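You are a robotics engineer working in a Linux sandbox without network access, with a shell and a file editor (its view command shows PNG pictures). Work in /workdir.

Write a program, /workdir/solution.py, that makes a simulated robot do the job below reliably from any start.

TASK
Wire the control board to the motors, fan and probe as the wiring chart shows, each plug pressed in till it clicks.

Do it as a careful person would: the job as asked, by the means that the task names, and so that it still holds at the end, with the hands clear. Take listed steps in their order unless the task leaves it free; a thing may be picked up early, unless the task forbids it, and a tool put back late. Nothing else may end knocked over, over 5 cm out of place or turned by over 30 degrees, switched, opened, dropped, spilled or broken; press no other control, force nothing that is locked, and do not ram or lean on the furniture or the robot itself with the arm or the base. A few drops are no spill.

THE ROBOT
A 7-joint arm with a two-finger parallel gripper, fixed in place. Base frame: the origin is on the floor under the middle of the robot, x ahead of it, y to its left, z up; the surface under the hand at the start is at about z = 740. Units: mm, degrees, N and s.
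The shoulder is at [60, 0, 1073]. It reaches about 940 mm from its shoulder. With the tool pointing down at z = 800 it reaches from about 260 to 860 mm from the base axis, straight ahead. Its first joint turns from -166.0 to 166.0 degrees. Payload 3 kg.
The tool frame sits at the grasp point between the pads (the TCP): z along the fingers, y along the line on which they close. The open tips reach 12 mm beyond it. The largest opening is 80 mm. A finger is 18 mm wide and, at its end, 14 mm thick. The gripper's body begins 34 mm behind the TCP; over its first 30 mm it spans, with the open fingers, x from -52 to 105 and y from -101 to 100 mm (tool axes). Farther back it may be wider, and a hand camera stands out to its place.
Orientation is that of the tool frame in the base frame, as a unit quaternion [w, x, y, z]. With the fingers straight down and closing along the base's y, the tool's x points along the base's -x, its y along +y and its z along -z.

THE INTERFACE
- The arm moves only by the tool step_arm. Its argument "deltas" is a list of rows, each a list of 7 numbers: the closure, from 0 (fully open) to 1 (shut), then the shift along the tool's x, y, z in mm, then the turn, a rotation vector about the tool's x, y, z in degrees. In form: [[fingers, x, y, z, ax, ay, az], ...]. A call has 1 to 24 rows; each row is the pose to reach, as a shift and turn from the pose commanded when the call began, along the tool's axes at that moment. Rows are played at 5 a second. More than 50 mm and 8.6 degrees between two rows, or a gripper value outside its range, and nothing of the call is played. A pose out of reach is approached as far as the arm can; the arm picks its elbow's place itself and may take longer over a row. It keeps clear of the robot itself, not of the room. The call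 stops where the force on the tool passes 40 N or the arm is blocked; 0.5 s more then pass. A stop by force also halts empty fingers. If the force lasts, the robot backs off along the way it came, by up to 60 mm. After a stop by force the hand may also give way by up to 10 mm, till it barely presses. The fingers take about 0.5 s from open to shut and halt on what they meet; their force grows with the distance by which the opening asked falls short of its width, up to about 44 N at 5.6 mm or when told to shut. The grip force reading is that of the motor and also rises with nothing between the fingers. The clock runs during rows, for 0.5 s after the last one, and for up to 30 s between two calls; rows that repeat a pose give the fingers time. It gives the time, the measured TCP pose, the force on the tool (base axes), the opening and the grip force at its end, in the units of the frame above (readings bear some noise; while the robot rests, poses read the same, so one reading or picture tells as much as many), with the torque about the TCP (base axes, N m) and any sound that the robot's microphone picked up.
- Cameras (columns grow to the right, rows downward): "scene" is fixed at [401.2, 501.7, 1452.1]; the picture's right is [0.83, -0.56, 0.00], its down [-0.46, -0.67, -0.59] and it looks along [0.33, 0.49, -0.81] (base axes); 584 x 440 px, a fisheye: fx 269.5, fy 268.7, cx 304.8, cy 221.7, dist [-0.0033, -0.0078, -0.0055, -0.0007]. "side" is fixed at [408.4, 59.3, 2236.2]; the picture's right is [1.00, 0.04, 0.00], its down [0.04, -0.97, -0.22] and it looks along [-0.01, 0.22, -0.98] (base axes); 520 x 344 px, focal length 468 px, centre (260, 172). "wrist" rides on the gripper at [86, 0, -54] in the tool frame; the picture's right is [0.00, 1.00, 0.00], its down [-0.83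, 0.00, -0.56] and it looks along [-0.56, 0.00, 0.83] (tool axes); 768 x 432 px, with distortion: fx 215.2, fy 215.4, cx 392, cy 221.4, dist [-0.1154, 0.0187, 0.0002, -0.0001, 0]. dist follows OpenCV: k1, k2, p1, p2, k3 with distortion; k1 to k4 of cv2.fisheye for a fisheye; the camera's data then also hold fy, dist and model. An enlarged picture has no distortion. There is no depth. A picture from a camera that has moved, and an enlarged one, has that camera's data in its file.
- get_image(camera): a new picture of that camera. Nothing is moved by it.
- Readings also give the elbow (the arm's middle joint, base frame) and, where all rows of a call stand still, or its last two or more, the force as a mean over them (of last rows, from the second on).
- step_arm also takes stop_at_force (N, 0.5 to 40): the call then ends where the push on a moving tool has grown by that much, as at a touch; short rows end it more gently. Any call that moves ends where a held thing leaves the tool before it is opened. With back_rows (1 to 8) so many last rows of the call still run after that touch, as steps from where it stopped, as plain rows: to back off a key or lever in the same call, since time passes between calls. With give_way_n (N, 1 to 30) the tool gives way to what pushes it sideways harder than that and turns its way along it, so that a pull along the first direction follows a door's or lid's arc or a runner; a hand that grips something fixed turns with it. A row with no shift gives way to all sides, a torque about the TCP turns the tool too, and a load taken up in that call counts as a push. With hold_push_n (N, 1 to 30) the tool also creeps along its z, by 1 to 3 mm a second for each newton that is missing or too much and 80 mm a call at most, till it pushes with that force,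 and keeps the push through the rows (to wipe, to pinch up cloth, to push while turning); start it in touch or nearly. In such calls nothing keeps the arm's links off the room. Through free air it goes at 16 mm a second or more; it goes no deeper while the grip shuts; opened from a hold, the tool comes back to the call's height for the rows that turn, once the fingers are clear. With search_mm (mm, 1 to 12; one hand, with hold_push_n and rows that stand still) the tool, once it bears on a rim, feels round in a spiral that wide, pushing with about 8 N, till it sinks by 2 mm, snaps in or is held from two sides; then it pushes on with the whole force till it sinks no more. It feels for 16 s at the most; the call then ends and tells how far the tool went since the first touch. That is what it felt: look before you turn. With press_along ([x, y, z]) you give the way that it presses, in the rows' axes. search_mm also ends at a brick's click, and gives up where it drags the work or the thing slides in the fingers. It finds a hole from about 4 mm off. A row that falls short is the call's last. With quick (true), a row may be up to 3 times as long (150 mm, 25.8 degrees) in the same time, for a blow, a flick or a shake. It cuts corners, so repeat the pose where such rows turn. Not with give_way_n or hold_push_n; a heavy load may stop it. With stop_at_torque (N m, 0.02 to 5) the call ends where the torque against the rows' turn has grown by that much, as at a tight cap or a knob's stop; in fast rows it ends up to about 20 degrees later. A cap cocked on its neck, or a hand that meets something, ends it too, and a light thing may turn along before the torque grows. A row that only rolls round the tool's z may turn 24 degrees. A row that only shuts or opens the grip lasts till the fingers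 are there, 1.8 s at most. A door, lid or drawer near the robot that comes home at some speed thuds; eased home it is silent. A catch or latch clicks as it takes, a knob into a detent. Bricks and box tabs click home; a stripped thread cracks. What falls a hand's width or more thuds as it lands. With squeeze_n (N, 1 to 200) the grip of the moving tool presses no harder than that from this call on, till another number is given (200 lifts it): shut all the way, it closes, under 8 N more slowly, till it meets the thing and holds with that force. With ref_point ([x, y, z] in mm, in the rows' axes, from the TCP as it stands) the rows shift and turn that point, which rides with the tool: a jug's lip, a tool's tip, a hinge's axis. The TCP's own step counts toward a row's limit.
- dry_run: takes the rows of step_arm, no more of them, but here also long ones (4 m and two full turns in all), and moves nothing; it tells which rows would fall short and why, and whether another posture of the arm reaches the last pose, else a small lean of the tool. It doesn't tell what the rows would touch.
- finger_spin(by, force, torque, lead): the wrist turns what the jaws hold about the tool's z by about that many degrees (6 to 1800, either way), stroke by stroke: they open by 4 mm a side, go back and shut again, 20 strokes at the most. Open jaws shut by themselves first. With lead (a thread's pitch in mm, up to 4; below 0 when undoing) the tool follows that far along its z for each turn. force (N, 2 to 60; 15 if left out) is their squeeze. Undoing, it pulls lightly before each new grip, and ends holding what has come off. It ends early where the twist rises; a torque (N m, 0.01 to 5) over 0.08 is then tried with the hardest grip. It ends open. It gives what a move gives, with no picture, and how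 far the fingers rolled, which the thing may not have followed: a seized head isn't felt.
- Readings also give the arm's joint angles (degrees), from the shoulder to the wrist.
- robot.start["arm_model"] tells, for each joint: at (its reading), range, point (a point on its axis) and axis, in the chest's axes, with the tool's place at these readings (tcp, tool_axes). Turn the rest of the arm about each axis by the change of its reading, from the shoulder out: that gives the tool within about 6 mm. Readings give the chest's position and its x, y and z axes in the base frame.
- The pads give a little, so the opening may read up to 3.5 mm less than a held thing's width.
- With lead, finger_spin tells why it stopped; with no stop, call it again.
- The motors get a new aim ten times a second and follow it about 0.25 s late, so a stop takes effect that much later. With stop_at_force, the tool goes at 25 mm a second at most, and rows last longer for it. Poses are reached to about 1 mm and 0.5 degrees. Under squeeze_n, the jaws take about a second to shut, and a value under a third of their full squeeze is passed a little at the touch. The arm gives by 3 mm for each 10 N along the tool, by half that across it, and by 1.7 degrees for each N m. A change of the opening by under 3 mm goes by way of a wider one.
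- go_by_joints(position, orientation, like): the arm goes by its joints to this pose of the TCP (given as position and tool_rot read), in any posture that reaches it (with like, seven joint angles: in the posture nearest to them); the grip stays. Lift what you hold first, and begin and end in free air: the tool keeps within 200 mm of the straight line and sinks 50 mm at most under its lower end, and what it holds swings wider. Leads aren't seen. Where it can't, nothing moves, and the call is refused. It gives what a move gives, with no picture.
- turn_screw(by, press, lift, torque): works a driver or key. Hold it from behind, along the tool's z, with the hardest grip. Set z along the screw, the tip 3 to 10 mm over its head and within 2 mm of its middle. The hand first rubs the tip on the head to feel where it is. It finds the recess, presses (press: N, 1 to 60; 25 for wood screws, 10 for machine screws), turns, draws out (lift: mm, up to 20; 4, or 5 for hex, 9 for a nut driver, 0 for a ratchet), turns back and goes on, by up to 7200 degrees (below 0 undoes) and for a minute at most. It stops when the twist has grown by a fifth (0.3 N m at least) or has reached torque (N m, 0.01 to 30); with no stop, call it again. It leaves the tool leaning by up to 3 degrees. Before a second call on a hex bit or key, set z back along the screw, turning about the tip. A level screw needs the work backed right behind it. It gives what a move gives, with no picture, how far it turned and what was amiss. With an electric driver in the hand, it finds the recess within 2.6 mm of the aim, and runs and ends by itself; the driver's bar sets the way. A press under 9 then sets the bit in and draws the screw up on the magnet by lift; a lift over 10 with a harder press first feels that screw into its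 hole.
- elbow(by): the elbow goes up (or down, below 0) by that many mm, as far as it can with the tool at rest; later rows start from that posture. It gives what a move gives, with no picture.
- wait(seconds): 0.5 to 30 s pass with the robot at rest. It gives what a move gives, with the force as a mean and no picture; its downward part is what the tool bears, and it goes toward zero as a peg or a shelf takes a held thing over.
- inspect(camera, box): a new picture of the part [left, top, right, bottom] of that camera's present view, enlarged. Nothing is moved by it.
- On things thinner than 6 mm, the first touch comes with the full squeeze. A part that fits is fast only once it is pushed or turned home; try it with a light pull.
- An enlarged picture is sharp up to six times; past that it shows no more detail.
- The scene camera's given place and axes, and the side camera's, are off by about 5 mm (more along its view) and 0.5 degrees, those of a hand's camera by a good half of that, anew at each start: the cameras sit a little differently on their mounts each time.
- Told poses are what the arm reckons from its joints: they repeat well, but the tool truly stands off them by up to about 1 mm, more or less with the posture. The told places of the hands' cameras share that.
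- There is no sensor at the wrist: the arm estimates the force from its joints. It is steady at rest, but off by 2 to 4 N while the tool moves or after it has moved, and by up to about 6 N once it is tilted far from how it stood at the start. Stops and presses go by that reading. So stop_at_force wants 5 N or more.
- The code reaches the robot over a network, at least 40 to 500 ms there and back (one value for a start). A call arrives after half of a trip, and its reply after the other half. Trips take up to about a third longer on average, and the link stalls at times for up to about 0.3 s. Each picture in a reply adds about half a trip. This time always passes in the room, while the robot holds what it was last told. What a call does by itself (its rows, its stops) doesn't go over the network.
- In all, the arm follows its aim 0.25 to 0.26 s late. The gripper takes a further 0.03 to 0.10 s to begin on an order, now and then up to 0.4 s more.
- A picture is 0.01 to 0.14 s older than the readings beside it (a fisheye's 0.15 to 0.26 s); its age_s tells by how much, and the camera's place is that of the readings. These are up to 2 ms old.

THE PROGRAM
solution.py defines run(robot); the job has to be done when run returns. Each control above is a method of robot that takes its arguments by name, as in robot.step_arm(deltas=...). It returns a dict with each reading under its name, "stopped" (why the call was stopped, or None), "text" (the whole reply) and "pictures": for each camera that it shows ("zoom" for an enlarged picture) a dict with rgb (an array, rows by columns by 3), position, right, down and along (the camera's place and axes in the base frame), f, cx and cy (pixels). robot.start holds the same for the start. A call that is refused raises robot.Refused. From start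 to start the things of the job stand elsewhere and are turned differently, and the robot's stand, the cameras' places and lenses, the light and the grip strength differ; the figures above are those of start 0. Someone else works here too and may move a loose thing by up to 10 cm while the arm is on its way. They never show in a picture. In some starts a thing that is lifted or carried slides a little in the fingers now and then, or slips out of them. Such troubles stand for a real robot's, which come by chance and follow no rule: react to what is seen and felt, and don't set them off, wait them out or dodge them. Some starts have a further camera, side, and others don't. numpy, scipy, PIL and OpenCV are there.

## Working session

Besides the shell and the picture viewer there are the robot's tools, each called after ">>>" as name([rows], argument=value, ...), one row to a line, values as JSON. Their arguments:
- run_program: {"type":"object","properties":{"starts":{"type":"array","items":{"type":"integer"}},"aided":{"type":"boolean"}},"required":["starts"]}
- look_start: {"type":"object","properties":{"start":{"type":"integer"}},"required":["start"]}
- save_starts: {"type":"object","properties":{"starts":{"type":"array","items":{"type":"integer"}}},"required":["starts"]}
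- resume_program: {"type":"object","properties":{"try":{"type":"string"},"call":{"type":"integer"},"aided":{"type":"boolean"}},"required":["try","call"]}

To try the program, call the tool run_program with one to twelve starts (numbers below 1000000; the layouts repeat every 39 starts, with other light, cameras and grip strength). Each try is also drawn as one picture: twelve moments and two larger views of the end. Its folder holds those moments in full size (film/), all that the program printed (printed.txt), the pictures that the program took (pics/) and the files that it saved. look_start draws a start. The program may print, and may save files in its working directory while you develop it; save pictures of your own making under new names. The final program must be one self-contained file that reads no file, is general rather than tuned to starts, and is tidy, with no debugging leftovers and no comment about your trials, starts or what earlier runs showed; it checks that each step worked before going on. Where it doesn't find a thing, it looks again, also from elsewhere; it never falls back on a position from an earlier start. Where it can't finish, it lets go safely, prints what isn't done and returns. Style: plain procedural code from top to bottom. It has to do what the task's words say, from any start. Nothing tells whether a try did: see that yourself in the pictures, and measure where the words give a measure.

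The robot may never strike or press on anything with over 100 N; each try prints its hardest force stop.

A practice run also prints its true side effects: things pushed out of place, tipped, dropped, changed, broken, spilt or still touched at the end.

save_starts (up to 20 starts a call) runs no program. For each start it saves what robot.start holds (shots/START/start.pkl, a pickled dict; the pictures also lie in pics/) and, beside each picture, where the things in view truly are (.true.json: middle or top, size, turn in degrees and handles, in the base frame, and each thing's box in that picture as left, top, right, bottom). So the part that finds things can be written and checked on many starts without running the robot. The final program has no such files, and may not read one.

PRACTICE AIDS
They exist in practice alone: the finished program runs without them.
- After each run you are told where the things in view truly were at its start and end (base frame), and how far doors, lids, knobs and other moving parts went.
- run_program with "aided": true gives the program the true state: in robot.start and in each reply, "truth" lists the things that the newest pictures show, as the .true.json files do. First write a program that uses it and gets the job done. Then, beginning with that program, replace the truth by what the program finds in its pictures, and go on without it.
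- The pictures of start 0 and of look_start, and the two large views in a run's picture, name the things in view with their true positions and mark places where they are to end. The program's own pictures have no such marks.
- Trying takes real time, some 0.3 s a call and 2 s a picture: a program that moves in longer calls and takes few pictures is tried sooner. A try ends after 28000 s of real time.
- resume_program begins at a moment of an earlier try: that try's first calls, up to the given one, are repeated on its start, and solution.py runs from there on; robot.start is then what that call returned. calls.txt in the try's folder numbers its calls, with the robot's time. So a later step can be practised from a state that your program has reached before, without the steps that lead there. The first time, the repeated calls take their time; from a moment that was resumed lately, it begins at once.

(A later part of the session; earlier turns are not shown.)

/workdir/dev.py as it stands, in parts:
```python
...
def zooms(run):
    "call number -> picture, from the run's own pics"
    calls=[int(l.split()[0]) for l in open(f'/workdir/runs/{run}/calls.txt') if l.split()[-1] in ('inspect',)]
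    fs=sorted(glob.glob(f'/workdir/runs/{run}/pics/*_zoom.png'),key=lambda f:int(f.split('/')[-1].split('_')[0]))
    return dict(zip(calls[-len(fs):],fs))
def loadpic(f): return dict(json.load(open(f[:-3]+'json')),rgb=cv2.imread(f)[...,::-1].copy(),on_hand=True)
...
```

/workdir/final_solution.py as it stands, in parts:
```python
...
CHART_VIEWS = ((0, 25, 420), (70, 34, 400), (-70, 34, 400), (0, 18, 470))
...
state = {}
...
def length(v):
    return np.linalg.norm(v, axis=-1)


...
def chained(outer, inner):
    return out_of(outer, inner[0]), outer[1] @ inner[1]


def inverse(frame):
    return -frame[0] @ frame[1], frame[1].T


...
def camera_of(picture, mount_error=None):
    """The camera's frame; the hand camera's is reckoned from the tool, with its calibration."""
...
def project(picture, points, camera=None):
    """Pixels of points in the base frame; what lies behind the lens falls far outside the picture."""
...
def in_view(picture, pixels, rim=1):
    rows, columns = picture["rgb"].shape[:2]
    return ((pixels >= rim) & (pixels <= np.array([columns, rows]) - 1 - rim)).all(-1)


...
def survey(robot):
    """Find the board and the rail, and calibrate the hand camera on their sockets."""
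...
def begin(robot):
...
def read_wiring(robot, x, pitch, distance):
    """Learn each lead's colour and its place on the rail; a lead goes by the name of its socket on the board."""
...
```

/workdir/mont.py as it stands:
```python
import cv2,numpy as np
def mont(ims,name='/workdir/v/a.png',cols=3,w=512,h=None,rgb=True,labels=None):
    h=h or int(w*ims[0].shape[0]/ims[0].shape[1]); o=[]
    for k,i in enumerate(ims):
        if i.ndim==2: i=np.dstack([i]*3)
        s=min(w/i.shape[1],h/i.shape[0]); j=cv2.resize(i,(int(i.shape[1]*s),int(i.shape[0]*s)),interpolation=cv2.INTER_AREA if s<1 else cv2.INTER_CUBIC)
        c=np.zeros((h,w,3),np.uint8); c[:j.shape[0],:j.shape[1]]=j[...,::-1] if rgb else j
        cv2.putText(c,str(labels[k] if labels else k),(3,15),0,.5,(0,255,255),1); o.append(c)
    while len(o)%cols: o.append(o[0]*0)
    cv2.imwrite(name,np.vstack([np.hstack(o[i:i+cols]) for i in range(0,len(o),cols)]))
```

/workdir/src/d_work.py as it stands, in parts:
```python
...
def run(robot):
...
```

View /workdir/v/a.png

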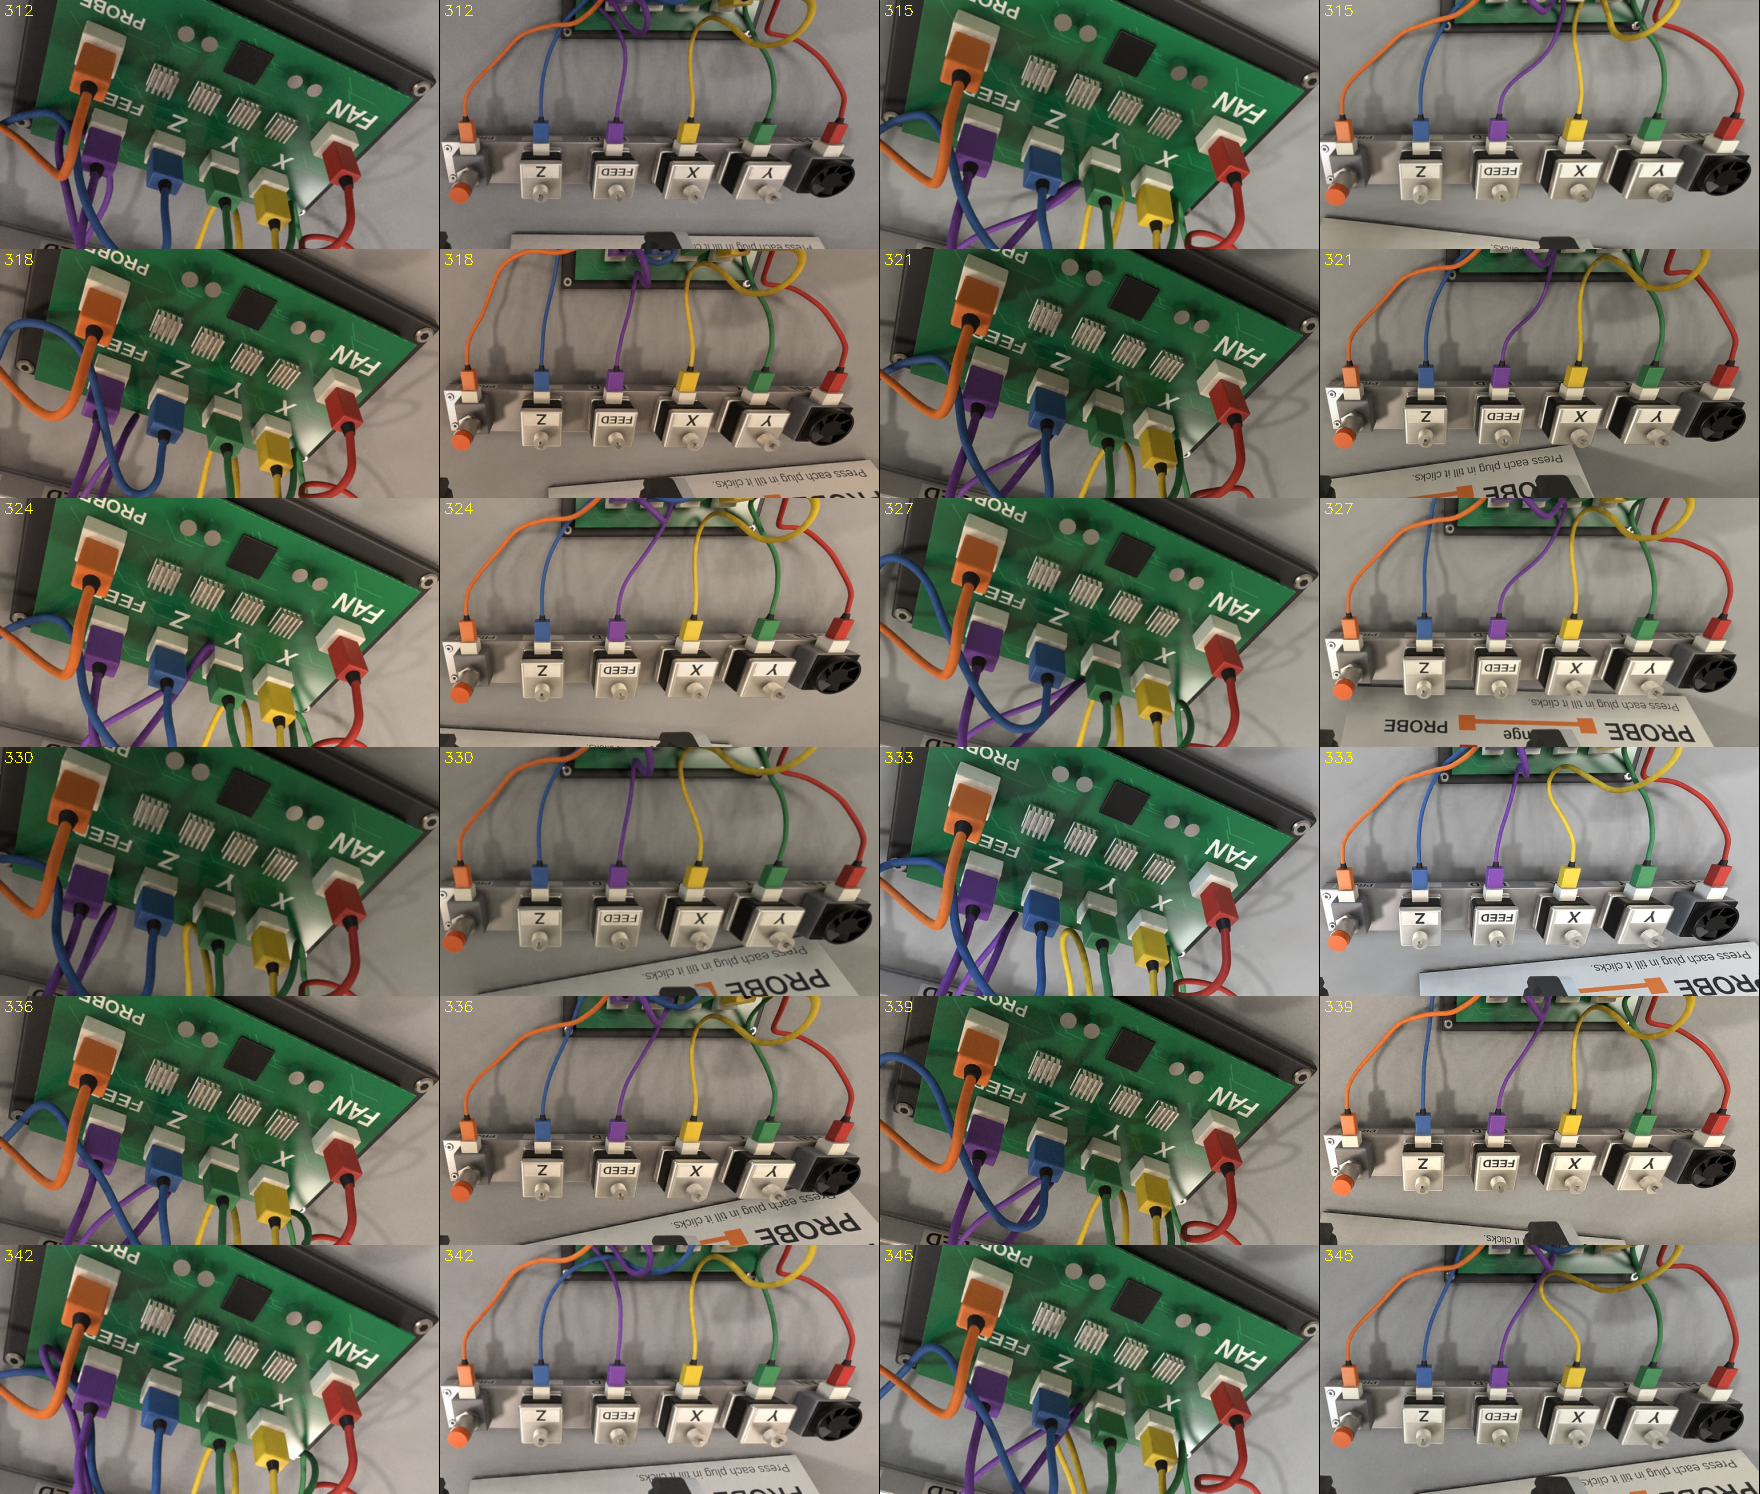

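View /workdir/runs/045_start336/film.png

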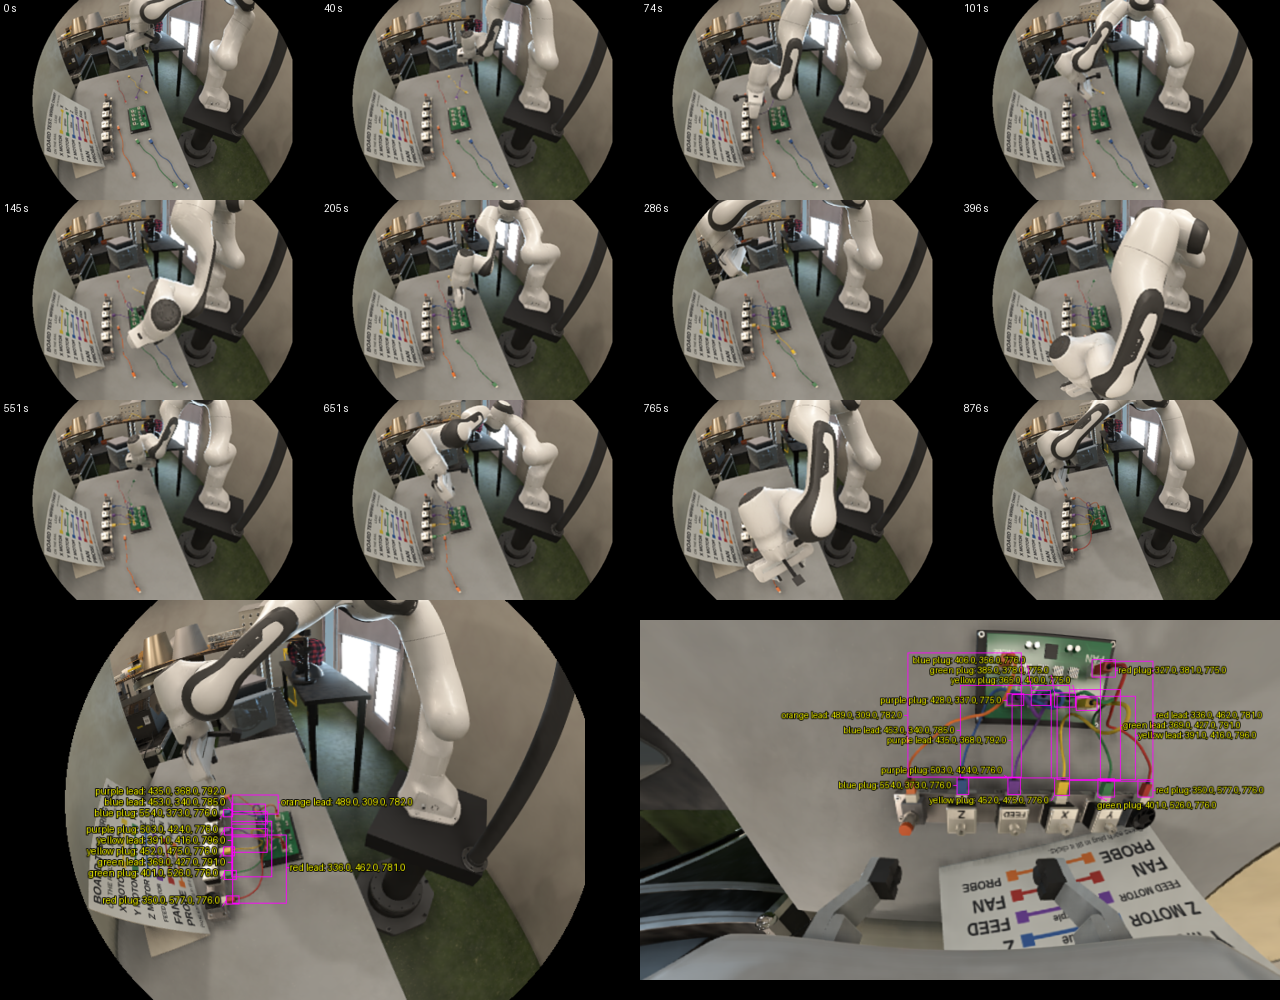

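>>> run_program(starts=[391,394,397,400,403,406,409,412,415,418,421,428])

```text
start 391: the program ran to its end; ended at 625 s after 411 calls; force stops 0; side effects: none; picture: runs/046_start391/film.png
truly, at the start (base frame, mm): yellow lead middle [571.0, 156.0, 742.0]; yellow plug middle [476.0, 256.0, 745.0], turned 44.0 degrees; yellow plug middle [666.0, 55.0, 745.0], turned -136.0 degrees; green lead middle [295.0, 504.0, 742.0]; green plug middle [241.0, 632.0, 745.0], turned 24.0 degrees; green plug middle [354.0, 379.0, 745.0], turned -156.0 degrees; blue lead middle [179.0, 564.0, 742.0]; blue plug middle [112.0, 685.0, 745.0], turned 30.0 degrees; blue plug middle [251.0, 446.0, 745.0], turned -150.0 degrees; purple lead middle [652.0, 234.0, 742.0]; purple plug middle [566.0, 342.0, 745.0], turned 39.0 degrees; purple plug middle [740.0, 126.0, 745.0], turned -141.0 degrees; red lead middle [705.0, 214.0, 742.0]; red plug middle [611.0, 316.0, 745.0], turned 42.0 degrees; orange lead middle [283.0, 707.0, 742.0]; orange plug middle [194.0, 813.0, 745.0], turned 39.0 degrees
truly, at the end (base frame, mm): yellow lead middle [465.0, 483.0, 795.0]; yellow plug middle [523.0, 545.0, 776.0], turned -45.0 degrees; yellow plug middle [435.0, 471.0, 775.0], turned 135.0 degrees; green lead middle [435.0, 500.0, 789.0]; green plug middle [472.0, 596.0, 776.0], turned -45.0 degrees; green plug middle [456.0, 448.0, 775.0], turned 135.0 degrees; blue lead middle [526.0, 412.0, 786.0]; blue plug middle [477.0, 427.0, 775.0], turned 135.0 degrees; blue plug middle [625.0, 444.0, 776.0], turned -45.0 degrees; purple lead middle [501.0, 445.0, 784.0]; purple plug middle [500.0, 408.0, 775.0], turned 134.0 degrees; purple plug middle [574.0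, 495.0, 776.0], turned -45.0 degrees; red lead middle [407.0, 533.0, 783.0]; red plug middle [398.0, 452.0, 775.0], turned 135.0 degrees; red plug middle [421.0, 647.0, 776.0], turned -45.0 degrees; orange lead middle [560.0, 379.0, 776.0]
All twelve plugs clicked home.

start 394: the program ran to its end; ended at 793 s after 446 calls; force stops 0; side effects: none; picture: runs/046_start394/film.png
truly, at the start (base frame, mm): yellow lead middle [534.0, 168.0, 742.0]; yellow plug middle [472.0, 292.0, 745.0], turned 27.0 degrees; yellow plug middle [596.0, 44.0, 745.0], turned -153.0 degrees; green lead middle [122.0, 495.0, 742.0]; green plug middle [34.0, 602.0, 745.0], turned 40.0 degrees; green plug middle [213.0, 391.0, 745.0], turned -140.0 degrees; blue lead middle [163.0, 645.0, 744.0]; blue plug middle [34.0, 695.0, 745.0], turned 67.0 degrees; blue plug middle [291.0, 595.0, 745.0], turned -117.0 degrees; purple lead middle [420.0, 200.0, 743.0]; purple plug middle [298.0, 264.0, 745.0], turned 63.0 degrees; purple plug middle [546.0, 141.0, 749.0], turned -114.0 degrees; red lead middle [561.0, 327.0, 742.0]; red plug middle [464.0, 426.0, 745.0], turned 43.0 degrees; red plug middle [655.0, 225.0, 745.0], turned -137.0 degrees; orange lead middle [155.0, 585.0, 742.0]
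truly, at the end (base frame, mm): yellow lead middle [357.0, 463.0, 792.0]; yellow plug middle [417.0, 510.0, 776.0], turned -45.0 degrees; yellow plug middle [329.0, 436.0, 775.0], turned 135.0 degrees; green lead middle [339.0, 465.0, 790.0]; green plug middle [349.0, 413.0, 775.0], turned 135.0 degrees; green plug middle [366.0, 561.0, 776.0], turned -45.0 degrees; blue lead middle [423.0, 392.0, 781.0]; blue plug middle [519.0, 408.0, 776.0], turned -45.0 degrees; blue plug middle [371.0, 392.0, 775.0], turned 135.0 degrees; purple lead middle [400.0, 397.0, 783.0]; purple plug middle [468.0, 459.0, 776.0], turned -45.0 degrees; purple plug middle [393.0, 372.0, 775.0], turned 135.0 degrees; red lead middle [301.0, 496.0, 780.0]; red plug middle [292.0, 416.0, 775.0], turned 135.0 degrees; red plug middle [315.0, 612.0, 776.0], turned -45.0 degrees; orange lead middle [457.0, 345.0, 784.0]
All twelve plugs clicked home.

start 397: the program ran to its end; ended at 859 s after 489 calls; force stops 0; side effects: none; picture: runs/046_start397/film.png
truly, at the start (base frame, mm): yellow lead middle [590.0, 137.0, 742.0]; yellow plug middle [528.0, 261.0, 745.0], turned 27.0 degrees; yellow plug middle [651.0, 13.0, 747.0], turned -155.0 degrees; green lead middle [153.0, 394.0, 742.0]; green plug middle [54.0, 492.0, 745.0], turned 46.0 degrees; green plug middle [254.0, 300.0, 745.0], turned -134.0 degrees; blue lead middle [219.0, 502.0, 742.0]; blue plug middle [128.0, 607.0, 745.0], turned 42.0 degrees; blue plug middle [310.0, 398.0, 745.0], turned -140.0 degrees; purple lead middle [636.0, 6.0, 742.0]; purple plug middle [509.0, 59.0, 745.0], turned 68.0 degrees; purple plug middle [765.0, -46.0, 745.0], turned -112.0 degrees; red lead middle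 [732.0, 151.0, 742.0]; red plug middle [602.0, 198.0, 745.0], turned 70.0 degrees; red plug middle [862.0, 102.0, 745.0], turned -110.0 degrees; orange lead middle [257.0, 353.0, 742.0]
truly, at the end (base frame, mm): yellow lead middle [435.0, 307.0, 794.0]; yellow plug middle [400.0, 294.0, 775.0], turned 135.0 degrees; yellow plug middle [488.0, 369.0, 776.0], turned -45.0 degrees; green lead middle [403.0, 321.0, 789.0]; green plug middle [420.0, 272.0, 775.0], turned 135.0 degrees; green plug middle [437.0, 419.0, 777.0], turned -45.0 degrees; blue lead middle [491.0, 232.0, 784.0]; blue plug middle [589.0, 267.0, 777.0], turned -45.0 degrees; blue plug middle [442.0, 251.0, 775.0], turned 135.0 degrees; purple lead middle [482.0, 248.0, 784.0]; purple plug middle [538.0, 318.0, 777.0], turned -45.0 degrees; purple plug middle [464.0, 230.0, 775.0], turned 135.0 degrees; red lead middle [369.0, 356.0, 781.0]; red plug middle [363.0, 275.0, 775.0], turned 135.0 degrees; red plug middle [385.0, 470.0, 777.0], turned -45.0 degrees; orange lead middle [525.0, 198.0, 781.0]
Setback: the plug did not click
All twelve plugs clicked home.

start 400: the program ran to its end; ended at 989 s after 638 calls; force stops 0; side effects: none; picture: runs/046_start400/film.png
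truly, at the start (base frame, mm): yellow lead middle [461.0, 98.0, 742.0]; yellow plug middle [374.0, 206.0, 745.0], turned 39.0 degrees; yellow plug middle [549.0, -9.0, 745.0], turned -141.0 degrees; green lead middle [99.0, 473.0, 742.0]; green plug middle [3.0, 574.0, 745.0], turned 45.0 degrees; green plug middle [198.0, 376.0, 745.0], turned -135.0 degrees; blue lead middle [242.0, 552.0, 742.0]; blue plug middle [122.0, 621.0, 745.0], turned 61.0 degrees; blue plug middle [365.0, 487.0, 745.0], turned -119.0 degrees; purple lead middle [511.0, 172.0, 742.0]; purple plug middle [445.0, 293.0, 745.0], turned 29.0 degrees; purple plug middle [579.0, 51.0, 745.0], turned -151.0 degrees; red lead middle [603.0, 174.0, 742.0]; red plug middle [488.0, 251.0, 745.0], turned 55.0 degrees; orange lead middle [244.0, 689.0, 742.0]; orange plug middle [192.0, 817.0, 745.0], turned 21.0 degrees
truly, at the end (base frame, mm): yellow lead middle [344.0, 468.0, 819.0]; yellow plug middle [417.0, 510.0, 776.0], turned -45.0 degrees; yellow plug middle [329.0, 435.0, 775.0], turned 135.0 degrees; green lead middle [332.0, 462.0, 789.0]; green plug middle [349.0, 413.0, 775.0], turned 135.0 degrees; green plug middle [366.0, 561.0, 776.0], turned -45.0 degrees; blue lead middle [420.0, 373.0, 788.0]; blue plug middle [519.0, 408.0, 776.0], turned -45.0 degrees; blue plug middle [371.0, 392.0, 775.0], turned 135.0 degrees; purple lead middle [408.0, 396.0, 798.0]; purple plug middle [393.0, 372.0, 775.0], turned 135.0 degrees; purple plug middle [468.0, 459.0, 776.0], turned -45.0 degrees; red lead middle [302.0, 497.0, 783.0]; red plug middle [315.0, 612.0, 776.0], turned -45.0 degrees; red plug middle [292.0, 416.0, 775.0], turned 135.0 degrees; orange lead middle [452.0,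 344.0, 783.0]
Setback: something is in the fingers' way
Setback: no plug shows where it was expected
Setback: no plug shows where it was expected
Setback: no plug shows where it was expected
All twelve plugs clicked home.

start 403: the program ran to its end; ended at 755 s after 462 calls; force stops 0; side effects: none; picture: runs/046_start403/film.png
truly, at the start (base frame, mm): yellow lead middle [636.0, 86.0, 743.0]; yellow plug middle [510.0, 144.0, 745.0], turned 69.0 degrees; yellow plug middle [760.0, 25.0, 745.0], turned -116.0 degrees; green lead middle [152.0, 478.0, 742.0]; green plug middle [66.0, 587.0, 745.0], turned 39.0 degrees; green plug middle [242.0, 373.0, 745.0], turned -141.0 degrees; blue lead middle [202.0, 450.0, 742.0]; blue plug middle [125.0, 565.0, 745.0], turned 35.0 degrees; blue plug middle [284.0, 338.0, 745.0], turned -145.0 degrees; purple lead middle [583.0, 95.0, 742.0]; purple plug middle [486.0, 194.0, 745.0], turned 49.0 degrees; purple plug middle [679.0, -5.0, 745.0], turned -135.0 degrees; red lead middle [659.0, 189.0, 742.0]; red plug middle [590.0, 309.0, 745.0], turned 29.0 degrees; red plug middle [725.0, 67.0, 745.0], turned -151.0 degrees; orange lead middle [364.0, 560.0, 742.0]
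truly, at the end (base frame, mm): yellow lead middle [426.0, 379.0, 791.0]; yellow plug middle [400.0, 365.0, 775.0], turned 135.0 degrees; yellow plug middle [487.0, 440.0, 776.0], turned -45.0 degrees; green lead middle [403.0, 392.0, 789.0]; green plug middle [421.0, 343.0, 775.0], turned 135.0 degrees; green plug middle [436.0, 490.0, 776.0], turned -45.0 degrees; blue lead middle [491.0, 304.0, 791.0]; blue plug middle [441.0, 321.0, 775.0], turned 135.0 degrees; blue plug middle [589.0, 338.0, 776.0], turned -45.0 degrees; purple lead middle [473.0, 329.0, 787.0]; purple plug middle [538.0, 389.0, 776.0], turned -45.0 degrees; purple plug middle [464.0, 301.0, 775.0], turned 135.0 degrees; red lead middle [372.0, 425.0, 781.0]; red plug middle [362.0, 345.0, 775.0], turned 135.0 degrees; red plug middle [386.0, 541.0, 776.0], turned -45.0 degrees; orange lead middle [524.0, 273.0, 782.0]
Setback: the lead slipped from the fingers
All twelve plugs clicked home.

start 406: the program ran to its end; ended at 716 s after 405 calls; force stops 0; side effects: none; picture: runs/046_start406/film.png
truly, at the start (base frame, mm): yellow lead middle [591.0, 188.0, 742.0]; yellow plug middle [466.0, 248.0, 745.0], turned 65.0 degrees; yellow plug middle [717.0, 129.0, 745.0], turned -115.0 degrees; green lead middle [88.0, 569.0, 742.0]; green plug middle [-13.0, 664.0, 745.0], turned 48.0 degrees; green plug middle [192.0, 478.0, 745.0], turned -132.0 degrees; blue lead middle [217.0, 691.0, 743.0]; blue plug middle [172.0, 822.0, 745.0], turned 23.0 degrees; blue plug middle [261.0, 560.0, 745.0], turned -163.0 degrees; purple lead middle [486.0, 215.0, 742.0]; purple plug middle [361.0, 274.0, 745.0], turned 65.0 degrees; purple plug middle [612.0, 158.0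, 745.0], turned -115.0 degrees; red lead middle [646.0, 363.0, 742.0]; red plug middle [519.0, 418.0, 745.0], turned 66.0 degrees; red plug middle [772.0, 305.0, 745.0], turned -114.0 degrees; orange lead middle [311.0, 605.0, 742.0]
truly, at the end (base frame, mm): yellow lead middle [395.0, 482.0, 796.0]; yellow plug middle [452.0, 545.0, 776.0], turned -45.0 degrees; yellow plug middle [365.0, 471.0, 775.0], turned 136.0 degrees; green lead middle [386.0, 499.0, 797.0]; green plug middle [385.0, 449.0, 775.0], turned 135.0 degrees; green plug middle [401.0, 597.0, 776.0], turned -45.0 degrees; blue lead middle [452.0, 413.0, 782.0]; blue plug middle [406.0, 428.0, 775.0], turned 135.0 degrees; blue plug middle [554.0, 444.0, 776.0], turned -45.0 degrees; purple lead middle [430.0, 448.0, 787.0]; purple plug middle [503.0, 495.0, 776.0], turned -45.0 degrees; purple plug middle [428.0, 407.0, 775.0], turned 135.0 degrees; red lead middle [336.0, 532.0, 781.0]; red plug middle [327.0, 452.0, 775.0], turned 135.0 degrees; red plug middle [350.0, 647.0, 776.0], turned -45.0 degrees; orange lead middle [488.0, 379.0, 782.0]
All twelve plugs clicked home.

start 409: the program ran to its end; ended at 1469 s after 885 calls; force stops 0; side effects: none; picture: runs/046_start409/film.png
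truly, at the start (base frame, mm): yellow lead middle [520.0, 121.0, 742.0]; yellow plug middle [426.0, 222.0, 745.0], turned 43.0 degrees; yellow plug middle [615.0, 20.0, 745.0], turned -137.0 degrees; green lead middle [147.0, 657.0, 742.0]; green plug middle [38.0, 742.0, 745.0], turned 53.0 degrees; green plug middle [259.0, 575.0, 745.0], turned -127.0 degrees; blue lead middle [109.0, 543.0, 742.0]; blue plug middle [-6.0, 620.0, 745.0], turned 57.0 degrees; blue plug middle [227.0, 471.0, 745.0], turned -123.0 degrees; purple lead middle [587.0, 165.0, 742.0]; purple plug middle [475.0, 247.0, 745.0], turned 54.0 degrees; purple plug middle [699.0, 83.0, 745.0], turned -126.0 degrees; red lead middle [586.0, 306.0, 742.0]; red plug middle [534.0, 434.0, 745.0], turned 21.0 degrees; red plug middle [635.0, 176.0, 745.0], turned -159.0 degrees; orange lead middle [349.0, 626.0, 742.0]
truly, at the end (base frame, mm): yellow lead middle [394.0, 498.0, 786.0]; yellow plug middle [364.0, 471.0, 775.0], turned 136.0 degrees; yellow plug middle [452.0, 545.0, 776.0], turned -44.0 degrees; green lead middle [374.0, 491.0, 795.0]; green plug middle [386.0, 442.0, 778.0], turned 176.0 degrees; green plug middle [401.0, 596.0, 776.0], turned -47.0 degrees; blue lead middle [452.0, 416.0, 783.0]; blue plug middle [406.0, 429.0, 776.0], turned 133.0 degrees; blue plug middle [554.0, 444.0, 776.0], turned -45.0 degrees; purple lead middle [433.0, 447.0, 787.0]; purple plug middle [503.0, 495.0, 776.0], turned -46.0 degrees; purple plug middle [429.0, 407.0, 775.0], turned 136.0 degrees; red lead middle [337.0, 532.0, 780.0]; red plug middle [327.0, 452.0, 775.0], turned 135.0 degrees; red plug middle [350.0, 647.0, 776.0], turned -45.0 degrees; orange lead middle [493.0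, 384.0, 783.0]
Setback: the plug did not click
Setback: the plug is not squarely between the fingers
Setback: the cable cannot be reached
Setback: the plug does not lie as the map showed
Setback: the plug does not lie as the map showed
Setback: the plug is not squarely between the fingers
Setback: the plug is not squarely between the fingers
All twelve plugs clicked home.

start 412: the program ran to its end; ended at 679 s after 412 calls; force stops 0; side effects: none; picture: runs/046_start412/film.png
truly, at the start (base frame, mm): yellow lead middle [502.0, 110.0, 742.0]; yellow plug middle [412.0, 216.0, 745.0], turned 40.0 degrees; yellow plug middle [592.0, 5.0, 745.0], turned -140.0 degrees; green lead middle [144.0, 558.0, 742.0]; green plug middle [100.0, 689.0, 745.0], turned 20.0 degrees; green plug middle [192.0, 428.0, 745.0], turned -160.0 degrees; blue lead middle [308.0, 487.0, 742.0]; blue plug middle [188.0, 557.0, 745.0], turned 61.0 degrees; blue plug middle [430.0, 423.0, 745.0], turned -119.0 degrees; purple lead middle [621.0, 173.0, 742.0]; purple plug middle [519.0, 266.0, 745.0], turned 48.0 degrees; purple plug middle [725.0, 81.0, 745.0], turned -132.0 degrees; red lead middle [653.0, 228.0, 742.0]; red plug middle [538.0, 306.0, 745.0], turned 55.0 degrees; red plug middle [765.0, 147.0, 745.0], turned -125.0 degrees; orange lead middle [280.0, 642.0, 742.0]
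truly, at the end (base frame, mm): yellow lead middle [400.0, 412.0, 794.0]; yellow plug middle [365.0, 400.0, 775.0], turned 135.0 degrees; yellow plug middle [452.0, 475.0, 776.0], turned -45.0 degrees; green lead middle [367.0, 427.0, 789.0]; green plug middle [385.0, 378.0, 775.0], turned 135.0 degrees; green plug middle [401.0, 526.0, 776.0], turned -45.0 degrees; blue lead middle [456.0, 340.0, 787.0]; blue plug middle [554.0, 373.0, 776.0], turned -45.0 degrees; blue plug middle [406.0, 357.0, 776.0], turned 135.0 degrees; purple lead middle [431.0, 374.0, 787.0]; purple plug middle [428.0, 337.0, 775.0], turned 135.0 degrees; purple plug middle [503.0, 424.0, 776.0], turned -45.0 degrees; red lead middle [336.0, 462.0, 781.0]; red plug middle [327.0, 381.0, 774.0], turned 135.0 degrees; red plug middle [350.0, 577.0, 776.0], turned -45.0 degrees; orange lead middle [488.0, 308.0, 781.0]
All twelve plugs clicked home.

start 415: the program ran to its end; ended at 625 s after 405 calls; force stops 0; side effects: none; picture: runs/046_start415/film.png
truly, at the start (base frame, mm): yellow lead middle [527.0, 154.0, 742.0]; yellow plug middle [432.0, 255.0, 745.0], turned 44.0 degrees; yellow plug middle [621.0, 52.0, 745.0], turned -137.0 degrees; green lead middle [119.0, 620.0, 742.0]; green plug middle [27.0, 723.0, 745.0], turned 43.0 degrees; green plug middle [214.0, 520.0, 745.0], turned -137.0 degrees; blue lead middle [199.0, 642.0, 742.0]; blue plug middle [98.0, 737.0, 745.0], turned 48.0 degrees; blue plug middle [304.0, 551.0, 745.0], turned -132.0 degrees; purple lead middle [505.0, 222.0, 742.0]; purple plug middle [389.0, 298.0, 745.0], turned 58.0 degrees; purple plug middle [620.0, 146.0, 745.0], turned -123.0 degrees; red lead middle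 [689.0, 266.0, 742.0]; red plug middle [575.0, 345.0, 745.0], turned 54.0 degrees; red plug middle [800.0, 183.0, 745.0], turned -126.0 degrees; orange lead middle [293.0, 698.0, 742.0]
truly, at the end (base frame, mm): yellow lead middle [426.0, 523.0, 797.0]; yellow plug middle [487.0, 581.0, 776.0], turned -45.0 degrees; yellow plug middle [400.0, 506.0, 774.0], turned 133.0 degrees; green lead middle [403.0, 533.0, 788.0]; green plug middle [420.0, 484.0, 776.0], turned 135.0 degrees; green plug middle [436.0, 632.0, 776.0], turned -45.0 degrees; blue lead middle [487.0, 449.0, 781.0]; blue plug middle [441.0, 463.0, 776.0], turned 135.0 degrees; blue plug middle [589.0, 479.0, 776.0], turned -45.0 degrees; purple lead middle [477.0, 467.0, 797.0]; purple plug middle [464.0, 443.0, 775.0], turned 135.0 degrees; purple plug middle [538.0, 530.0, 776.0], turned -45.0 degrees; red lead middle [371.0, 568.0, 783.0]; red plug middle [363.0, 487.0, 775.0], turned 135.0 degrees; red plug middle [386.0, 683.0, 776.0], turned -45.0 degrees; orange lead middle [525.0, 413.0, 777.0]
All twelve plugs clicked home.

start 418: the program ran to its end; ended at 707 s after 415 calls; force stops 0; side effects: none; picture: runs/046_start418/film.png
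truly, at the start (base frame, mm): yellow lead middle [693.0, 149.0, 742.0]; yellow plug middle [593.0, 245.0, 745.0], turned 46.0 degrees; yellow plug middle [792.0, 52.0, 745.0], turned -134.0 degrees; green lead middle [238.0, 621.0, 743.0]; green plug middle [177.0, 745.0, 745.0], turned 28.0 degrees; green plug middle [303.0, 498.0, 745.0], turned -153.0 degrees; blue lead middle [263.0, 573.0, 743.0]; blue plug middle [134.0, 613.0, 745.0], turned 62.0 degrees; blue plug middle [399.0, 579.0, 745.0], turned -78.0 degrees; purple lead middle [570.0, 97.0, 742.0]; purple plug middle [495.0, 213.0, 745.0], turned 33.0 degrees; purple plug middle [646.0, -19.0, 745.0], turned -147.0 degrees; red lead middle [744.0, 289.0, 742.0]; red plug middle [617.0, 343.0, 745.0], turned 66.0 degrees; red plug middle [870.0, 231.0, 745.0], turned -114.0 degrees; orange lead middle [337.0, 623.0, 742.0]
truly, at the end (base frame, mm): yellow lead middle [473.0, 410.0, 792.0]; yellow plug middle [435.0, 400.0, 775.0], turned 135.0 degrees; yellow plug middle [523.0, 475.0, 776.0], turned -45.0 degrees; green lead middle [436.0, 429.0, 790.0]; green plug middle [472.0, 526.0, 776.0], turned -45.0 degrees; green plug middle [456.0, 378.0, 775.0], turned 135.0 degrees; blue lead middle [528.0, 335.0, 785.0]; blue plug middle [625.0, 373.0, 776.0], turned -45.0 degrees; blue plug middle [477.0, 357.0, 775.0], turned 135.0 degrees; purple lead middle [520.0, 352.0, 782.0]; purple plug middle [499.0, 336.0, 775.0], turned 134.0 degrees; purple plug middle [574.0, 424.0, 776.0], turned -45.0 degrees; red lead middle [405.0, 462.0, 781.0]; red plug middle [398.0, 381.0, 775.0], turned 135.0 degrees; red plug middle [421.0, 577.0, 776.0], turned -45.0 degrees; orange lead middle [560.0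, 310.0, 778.0]
All twelve plugs clicked home.

start 421: the program ran to its end; ended at 753 s after 450 calls; force stops 0; side effects: none; picture: runs/046_start421/film.png
truly, at the start (base frame, mm): yellow lead middle [520.0, 86.0, 742.0]; yellow plug middle [398.0, 151.0, 745.0], turned 62.0 degrees; yellow plug middle [642.0, 20.0, 745.0], turned -118.0 degrees; green lead middle [142.0, 485.0, 742.0]; green plug middle [50.0, 589.0, 745.0], turned 43.0 degrees; green plug middle [238.0, 385.0, 745.0], turned -137.0 degrees; blue lead middle [193.0, 549.0, 742.0]; blue plug middle [132.0, 673.0, 745.0], turned 27.0 degrees; blue plug middle [259.0, 427.0, 745.0], turned -153.0 degrees; purple lead middle [577.0, 119.0, 742.0]; purple plug middle [450.0, 174.0, 745.0], turned 67.0 degrees; purple plug middle [705.0, 65.0, 745.0], turned -113.0 degrees; red lead middle [658.0, 195.0, 742.0]; red plug middle [546.0, 277.0, 745.0], turned 53.0 degrees; orange lead middle [348.0, 524.0, 742.0]; orange plug middle [260.0, 631.0, 745.0], turned 38.0 degrees
truly, at the end (base frame, mm): yellow lead middle [434.0, 378.0, 794.0]; yellow plug middle [400.0, 365.0, 775.0], turned 135.0 degrees; yellow plug middle [487.0, 439.0, 776.0], turned -45.0 degrees; green lead middle [403.0, 391.0, 788.0]; green plug middle [420.0, 342.0, 776.0], turned 135.0 degrees; green plug middle [437.0, 490.0, 776.0], turned -45.0 degrees; blue lead middle [490.0, 304.0, 788.0]; blue plug middle [442.0, 321.0, 775.0], turned 135.0 degrees; blue plug middle [589.0, 338.0, 776.0], turned -45.0 degrees; purple lead middle [468.0, 338.0, 787.0]; purple plug middle [539.0, 389.0, 776.0], turned -45.0 degrees; purple plug middle [464.0, 301.0, 775.0], turned 134.0 degrees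; red lead middle [372.0, 425.0, 780.0]; red plug middle [363.0, 346.0, 775.0], turned 135.0 degrees; red plug middle [386.0, 541.0, 776.0], turned -45.0 degrees; orange lead middle [524.0, 274.0, 779.0]
Setback: the plug did not click
All twelve plugs clicked home.

start 428: the program ran to its end; ended at 718 s after 465 calls; force stops 0; side effects: none; picture: runs/046_start428/film.png
truly, at the start (base frame, mm): yellow lead middle [489.0, -216.0, 742.0]; yellow plug middle [444.0, -84.0, 745.0], turned 19.0 degrees; yellow plug middle [534.0, -346.0, 745.0], turned -161.0 degrees; green lead middle [397.0, 388.0, 742.0]; green plug middle [404.0, 527.0, 745.0], turned -2.0 degrees; green plug middle [394.0, 250.0, 745.0], turned 178.0 degrees; blue lead middle [459.0, 285.0, 742.0]; blue plug middle [528.0, 406.0, 745.0], turned -29.0 degrees; blue plug middle [394.0, 163.0, 745.0], turned 151.0 degrees; purple lead middle [513.0, -176.0, 743.0]; purple plug middle [560.0, -46.0, 745.0], turned -19.0 degrees; purple plug middle [467.0, -307.0, 745.0], turned 161.0 degrees; red lead middle [581.0, -162.0, 742.0]; red plug middle [556.0, -298.0, 745.0], turned 170.0 degrees; orange lead middle [606.0, 338.0, 742.0]; orange plug middle [584.0, 474.0, 745.0], turned 8.0 degrees
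truly, at the end (base frame, mm): yellow lead middle [570.0, 113.0, 795.0]; yellow plug middle [655.0, 116.0, 776.0], turned -90.0 degrees; yellow plug middle [541.0, 125.0, 775.0], turned 90.0 degrees; green lead middle [562.0, 141.0, 789.0]; green plug middle [539.0, 95.0, 776.0], turned 90.0 degrees; green plug middle [655.0, 188.0, 776.0], turned -90.0 degrees; blue lead middle [557.0, 8.0, 778.0]; blue plug middle [539.0, 65.0, 776.0], turned 90.0 degrees; blue plug middle [655.0, -28.0, 777.0], turned -90.0 degrees; purple lead middle [567.0, 52.0, 794.0]; purple plug middle [541.0, 35.0, 775.0], turned 90.0 degrees; purple plug middle [655.0, 44.0, 777.0], turned -90.0 degrees; red lead middle [564.0, 188.0, 781.0]; red plug middle [501.0, 138.0, 775.0], turned 90.0 degrees; red plug middle [655.0, 260.0, 776.0], turned -90.0 degrees; orange lead middle [563.0, -27.0, 780.0]
Setback: the plug did not click
All twelve plugs clicked home.
```

```bash
cd /workdir && python - <<'E'
import glob,sys,cv2,numpy as np
from mont import *
r='runs/046_start409'
fs=sorted(glob.glob(r+'/pics/*_zoom.png'),key=lambda f:int(f.split('/')[-1].split('_')[0]))
print(len(fs), fs[0], fs[-1]); import os; print(os.listdir(r)); print(sum('inspect' in l for l in open(r+'/calls.txt')))
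print(len(glob.glob(r+'/pics/*.png')))
mont([cv2.imread(f) for f in fs[-4:-2]],cols=2,w=768,rgb=False)
E
```

```text
235 runs/046_start409/pics/002_zoom.png runs/046_start409/pics/945_zoom.png
['film', 'calls.txt', 'solution.py', 'printed.txt', 'pics', 'film.png']
235
238
```

View /workdir/v/a.png

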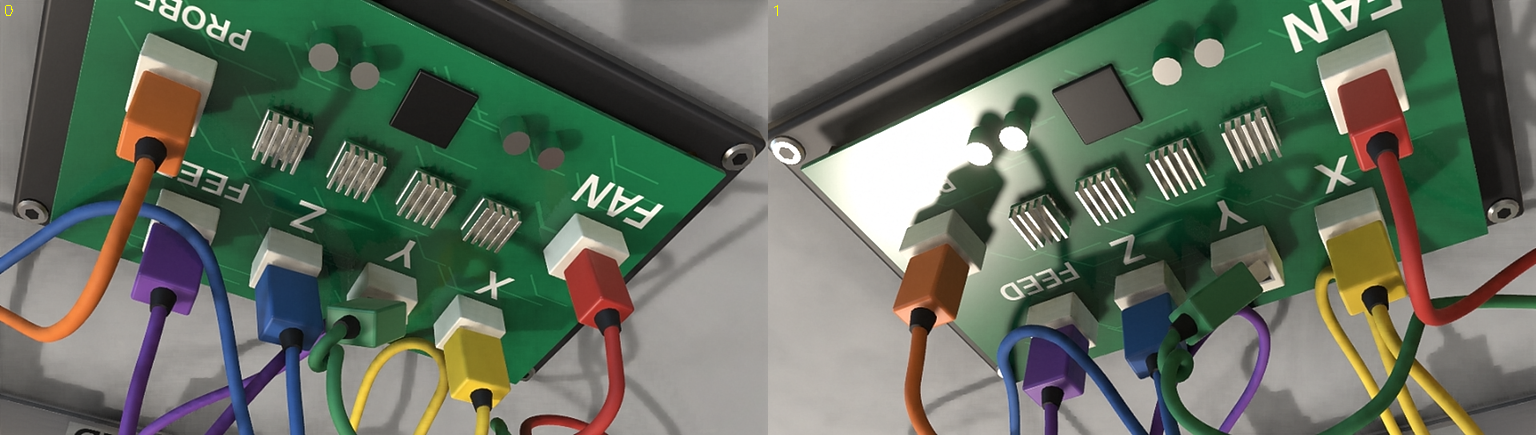

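```bash
cd /workdir && cat > t43.py <<'E'
exec(open('dev.py').read())
r='046_start409'; Z=zooms(r); ims=[];lab=[]
c=np.array([385.5,448.5,778.])
for call,f in Z.items():
    p=loadpic(f); cam=camera_of(p); px=project(p,c); sc=length(c-cam[0])/p['f']
    if in_view(p,px,15) and call>200 and (not lab or call-lab[-1]>1):
        h=int(32/sc); M=np.float32([[h/75,0,px[0]-h],[0,h/75,px[1]-h]])
        ims.append(cv2.warpAffine(p['rgb'],M,(150,150),flags=cv2.INTER_CUBIC|cv2.WARP_INVERSE_MAP)); lab.append(call)
print(len(ims)); mont(ims,cols=11,w=150,labels=lab)
E
python t43.py
```

```text
79
```

View /workdir/v/a.png

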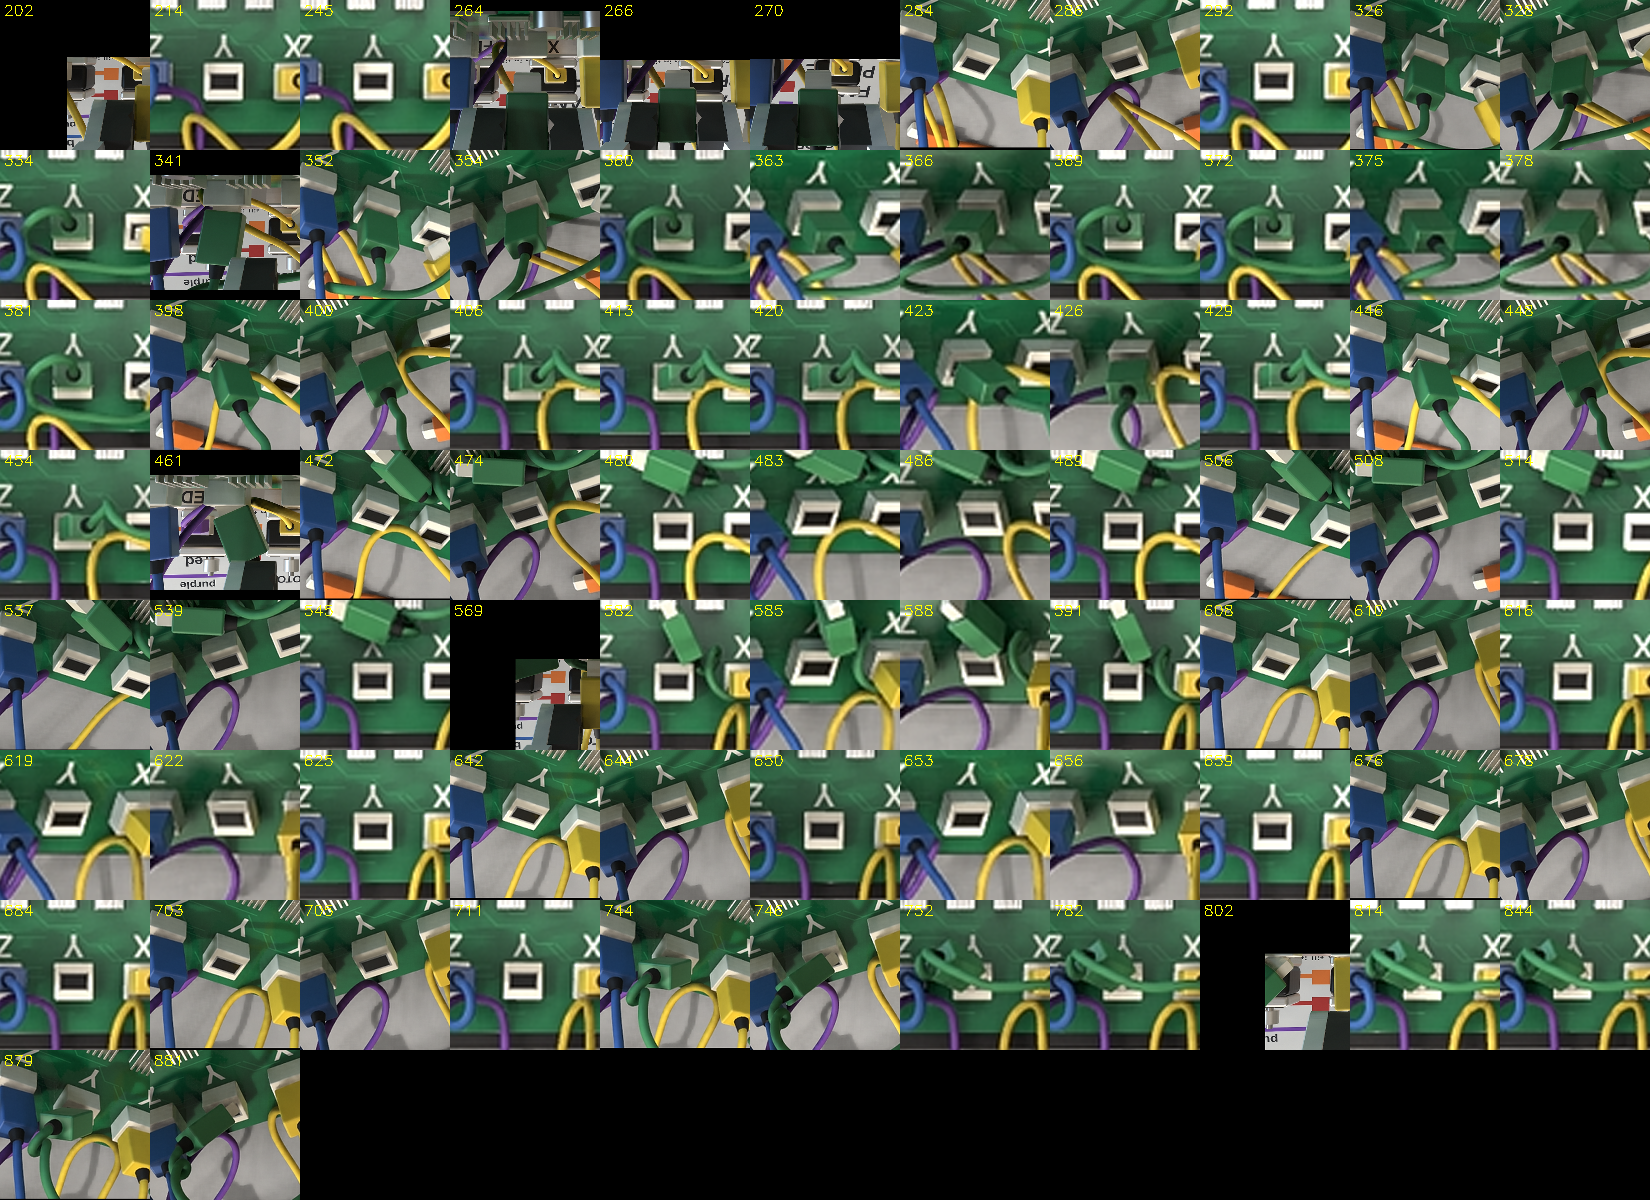

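>>> save_starts(starts=[409,397,421,428,400])

```text
shots/409: start.pkl, pics/000_scene.true.json, pics/000_wrist.true.json, pics/000_side.true.json
shots/397: start.pkl, pics/000_scene.true.json, pics/000_wrist.true.json, pics/000_side.true.json
shots/421: start.pkl, pics/000_scene.true.json, pics/000_wrist.true.json, pics/000_side.true.json
shots/428: start.pkl, pics/000_scene.true.json, pics/000_wrist.true.json, pics/000_side.true.json
shots/400: start.pkl, pics/000_scene.true.json, pics/000_wrist.true.json, pics/000_side.true.json
```

```bash
cd /workdir && cat >> dev.py <<'E'
def rebuild(run):
    "state after survey and chart, from the pictures of a run of the tidy build; returns call -> picture loader"
    global go_look,photo
    class R:
        start=pickle.load(open(f'/workdir/shots/{run.split("start")[1]}/start.pkl','rb')); Refused=KeyError
    begin(R); Z=zooms(run); fs=list(Z.values())
    def pic(f):
        p=loadpic(f); p['tool']=chained(camera_of(p),inverse(state['mount'])); return p
    keep=go_look,photo; go_look=lambda *a:None; photo=lambda *a:pic(fs.pop(0))
    survey(R); read_wiring(R,*CHART_VIEWS[0]); go_look,photo=keep
    return {c:(lambda f=f:pic(f)) for c,f in Z.items()}
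def DBGKEEP(*a): pass
E
cat > t44.py <<'E'
exec(open('dev.py').read())
ims=[];lab=[]
for r in ('046_start397','046_start409','046_start421','046_start428'):
    Z=zooms(r); C=list(Z); T={int(l.split()[0]):l.split() for l in open(f'runs/{r}/calls.txt')}
    for c in C:
        if c+4 in Z and all(T[c+k][-1]=='step_arm' for k in (1,2,3)) and T[c-1][-1]=='step_arm' and float(T[c+2][1])-float(T[c+1][1])>2.5:
            for k in (c,c+4): ims.append(cv2.imread(Z[k])); lab.append(f'{r[-3:]} {k} {float(T[k+2][1])-float(T[k+1][1]):.0f}s')
mont([i[:,150:620] for i in ims],cols=6,w=280,rgb=False,labels=lab)
E
python t44.py
```

```text
(no output)
```

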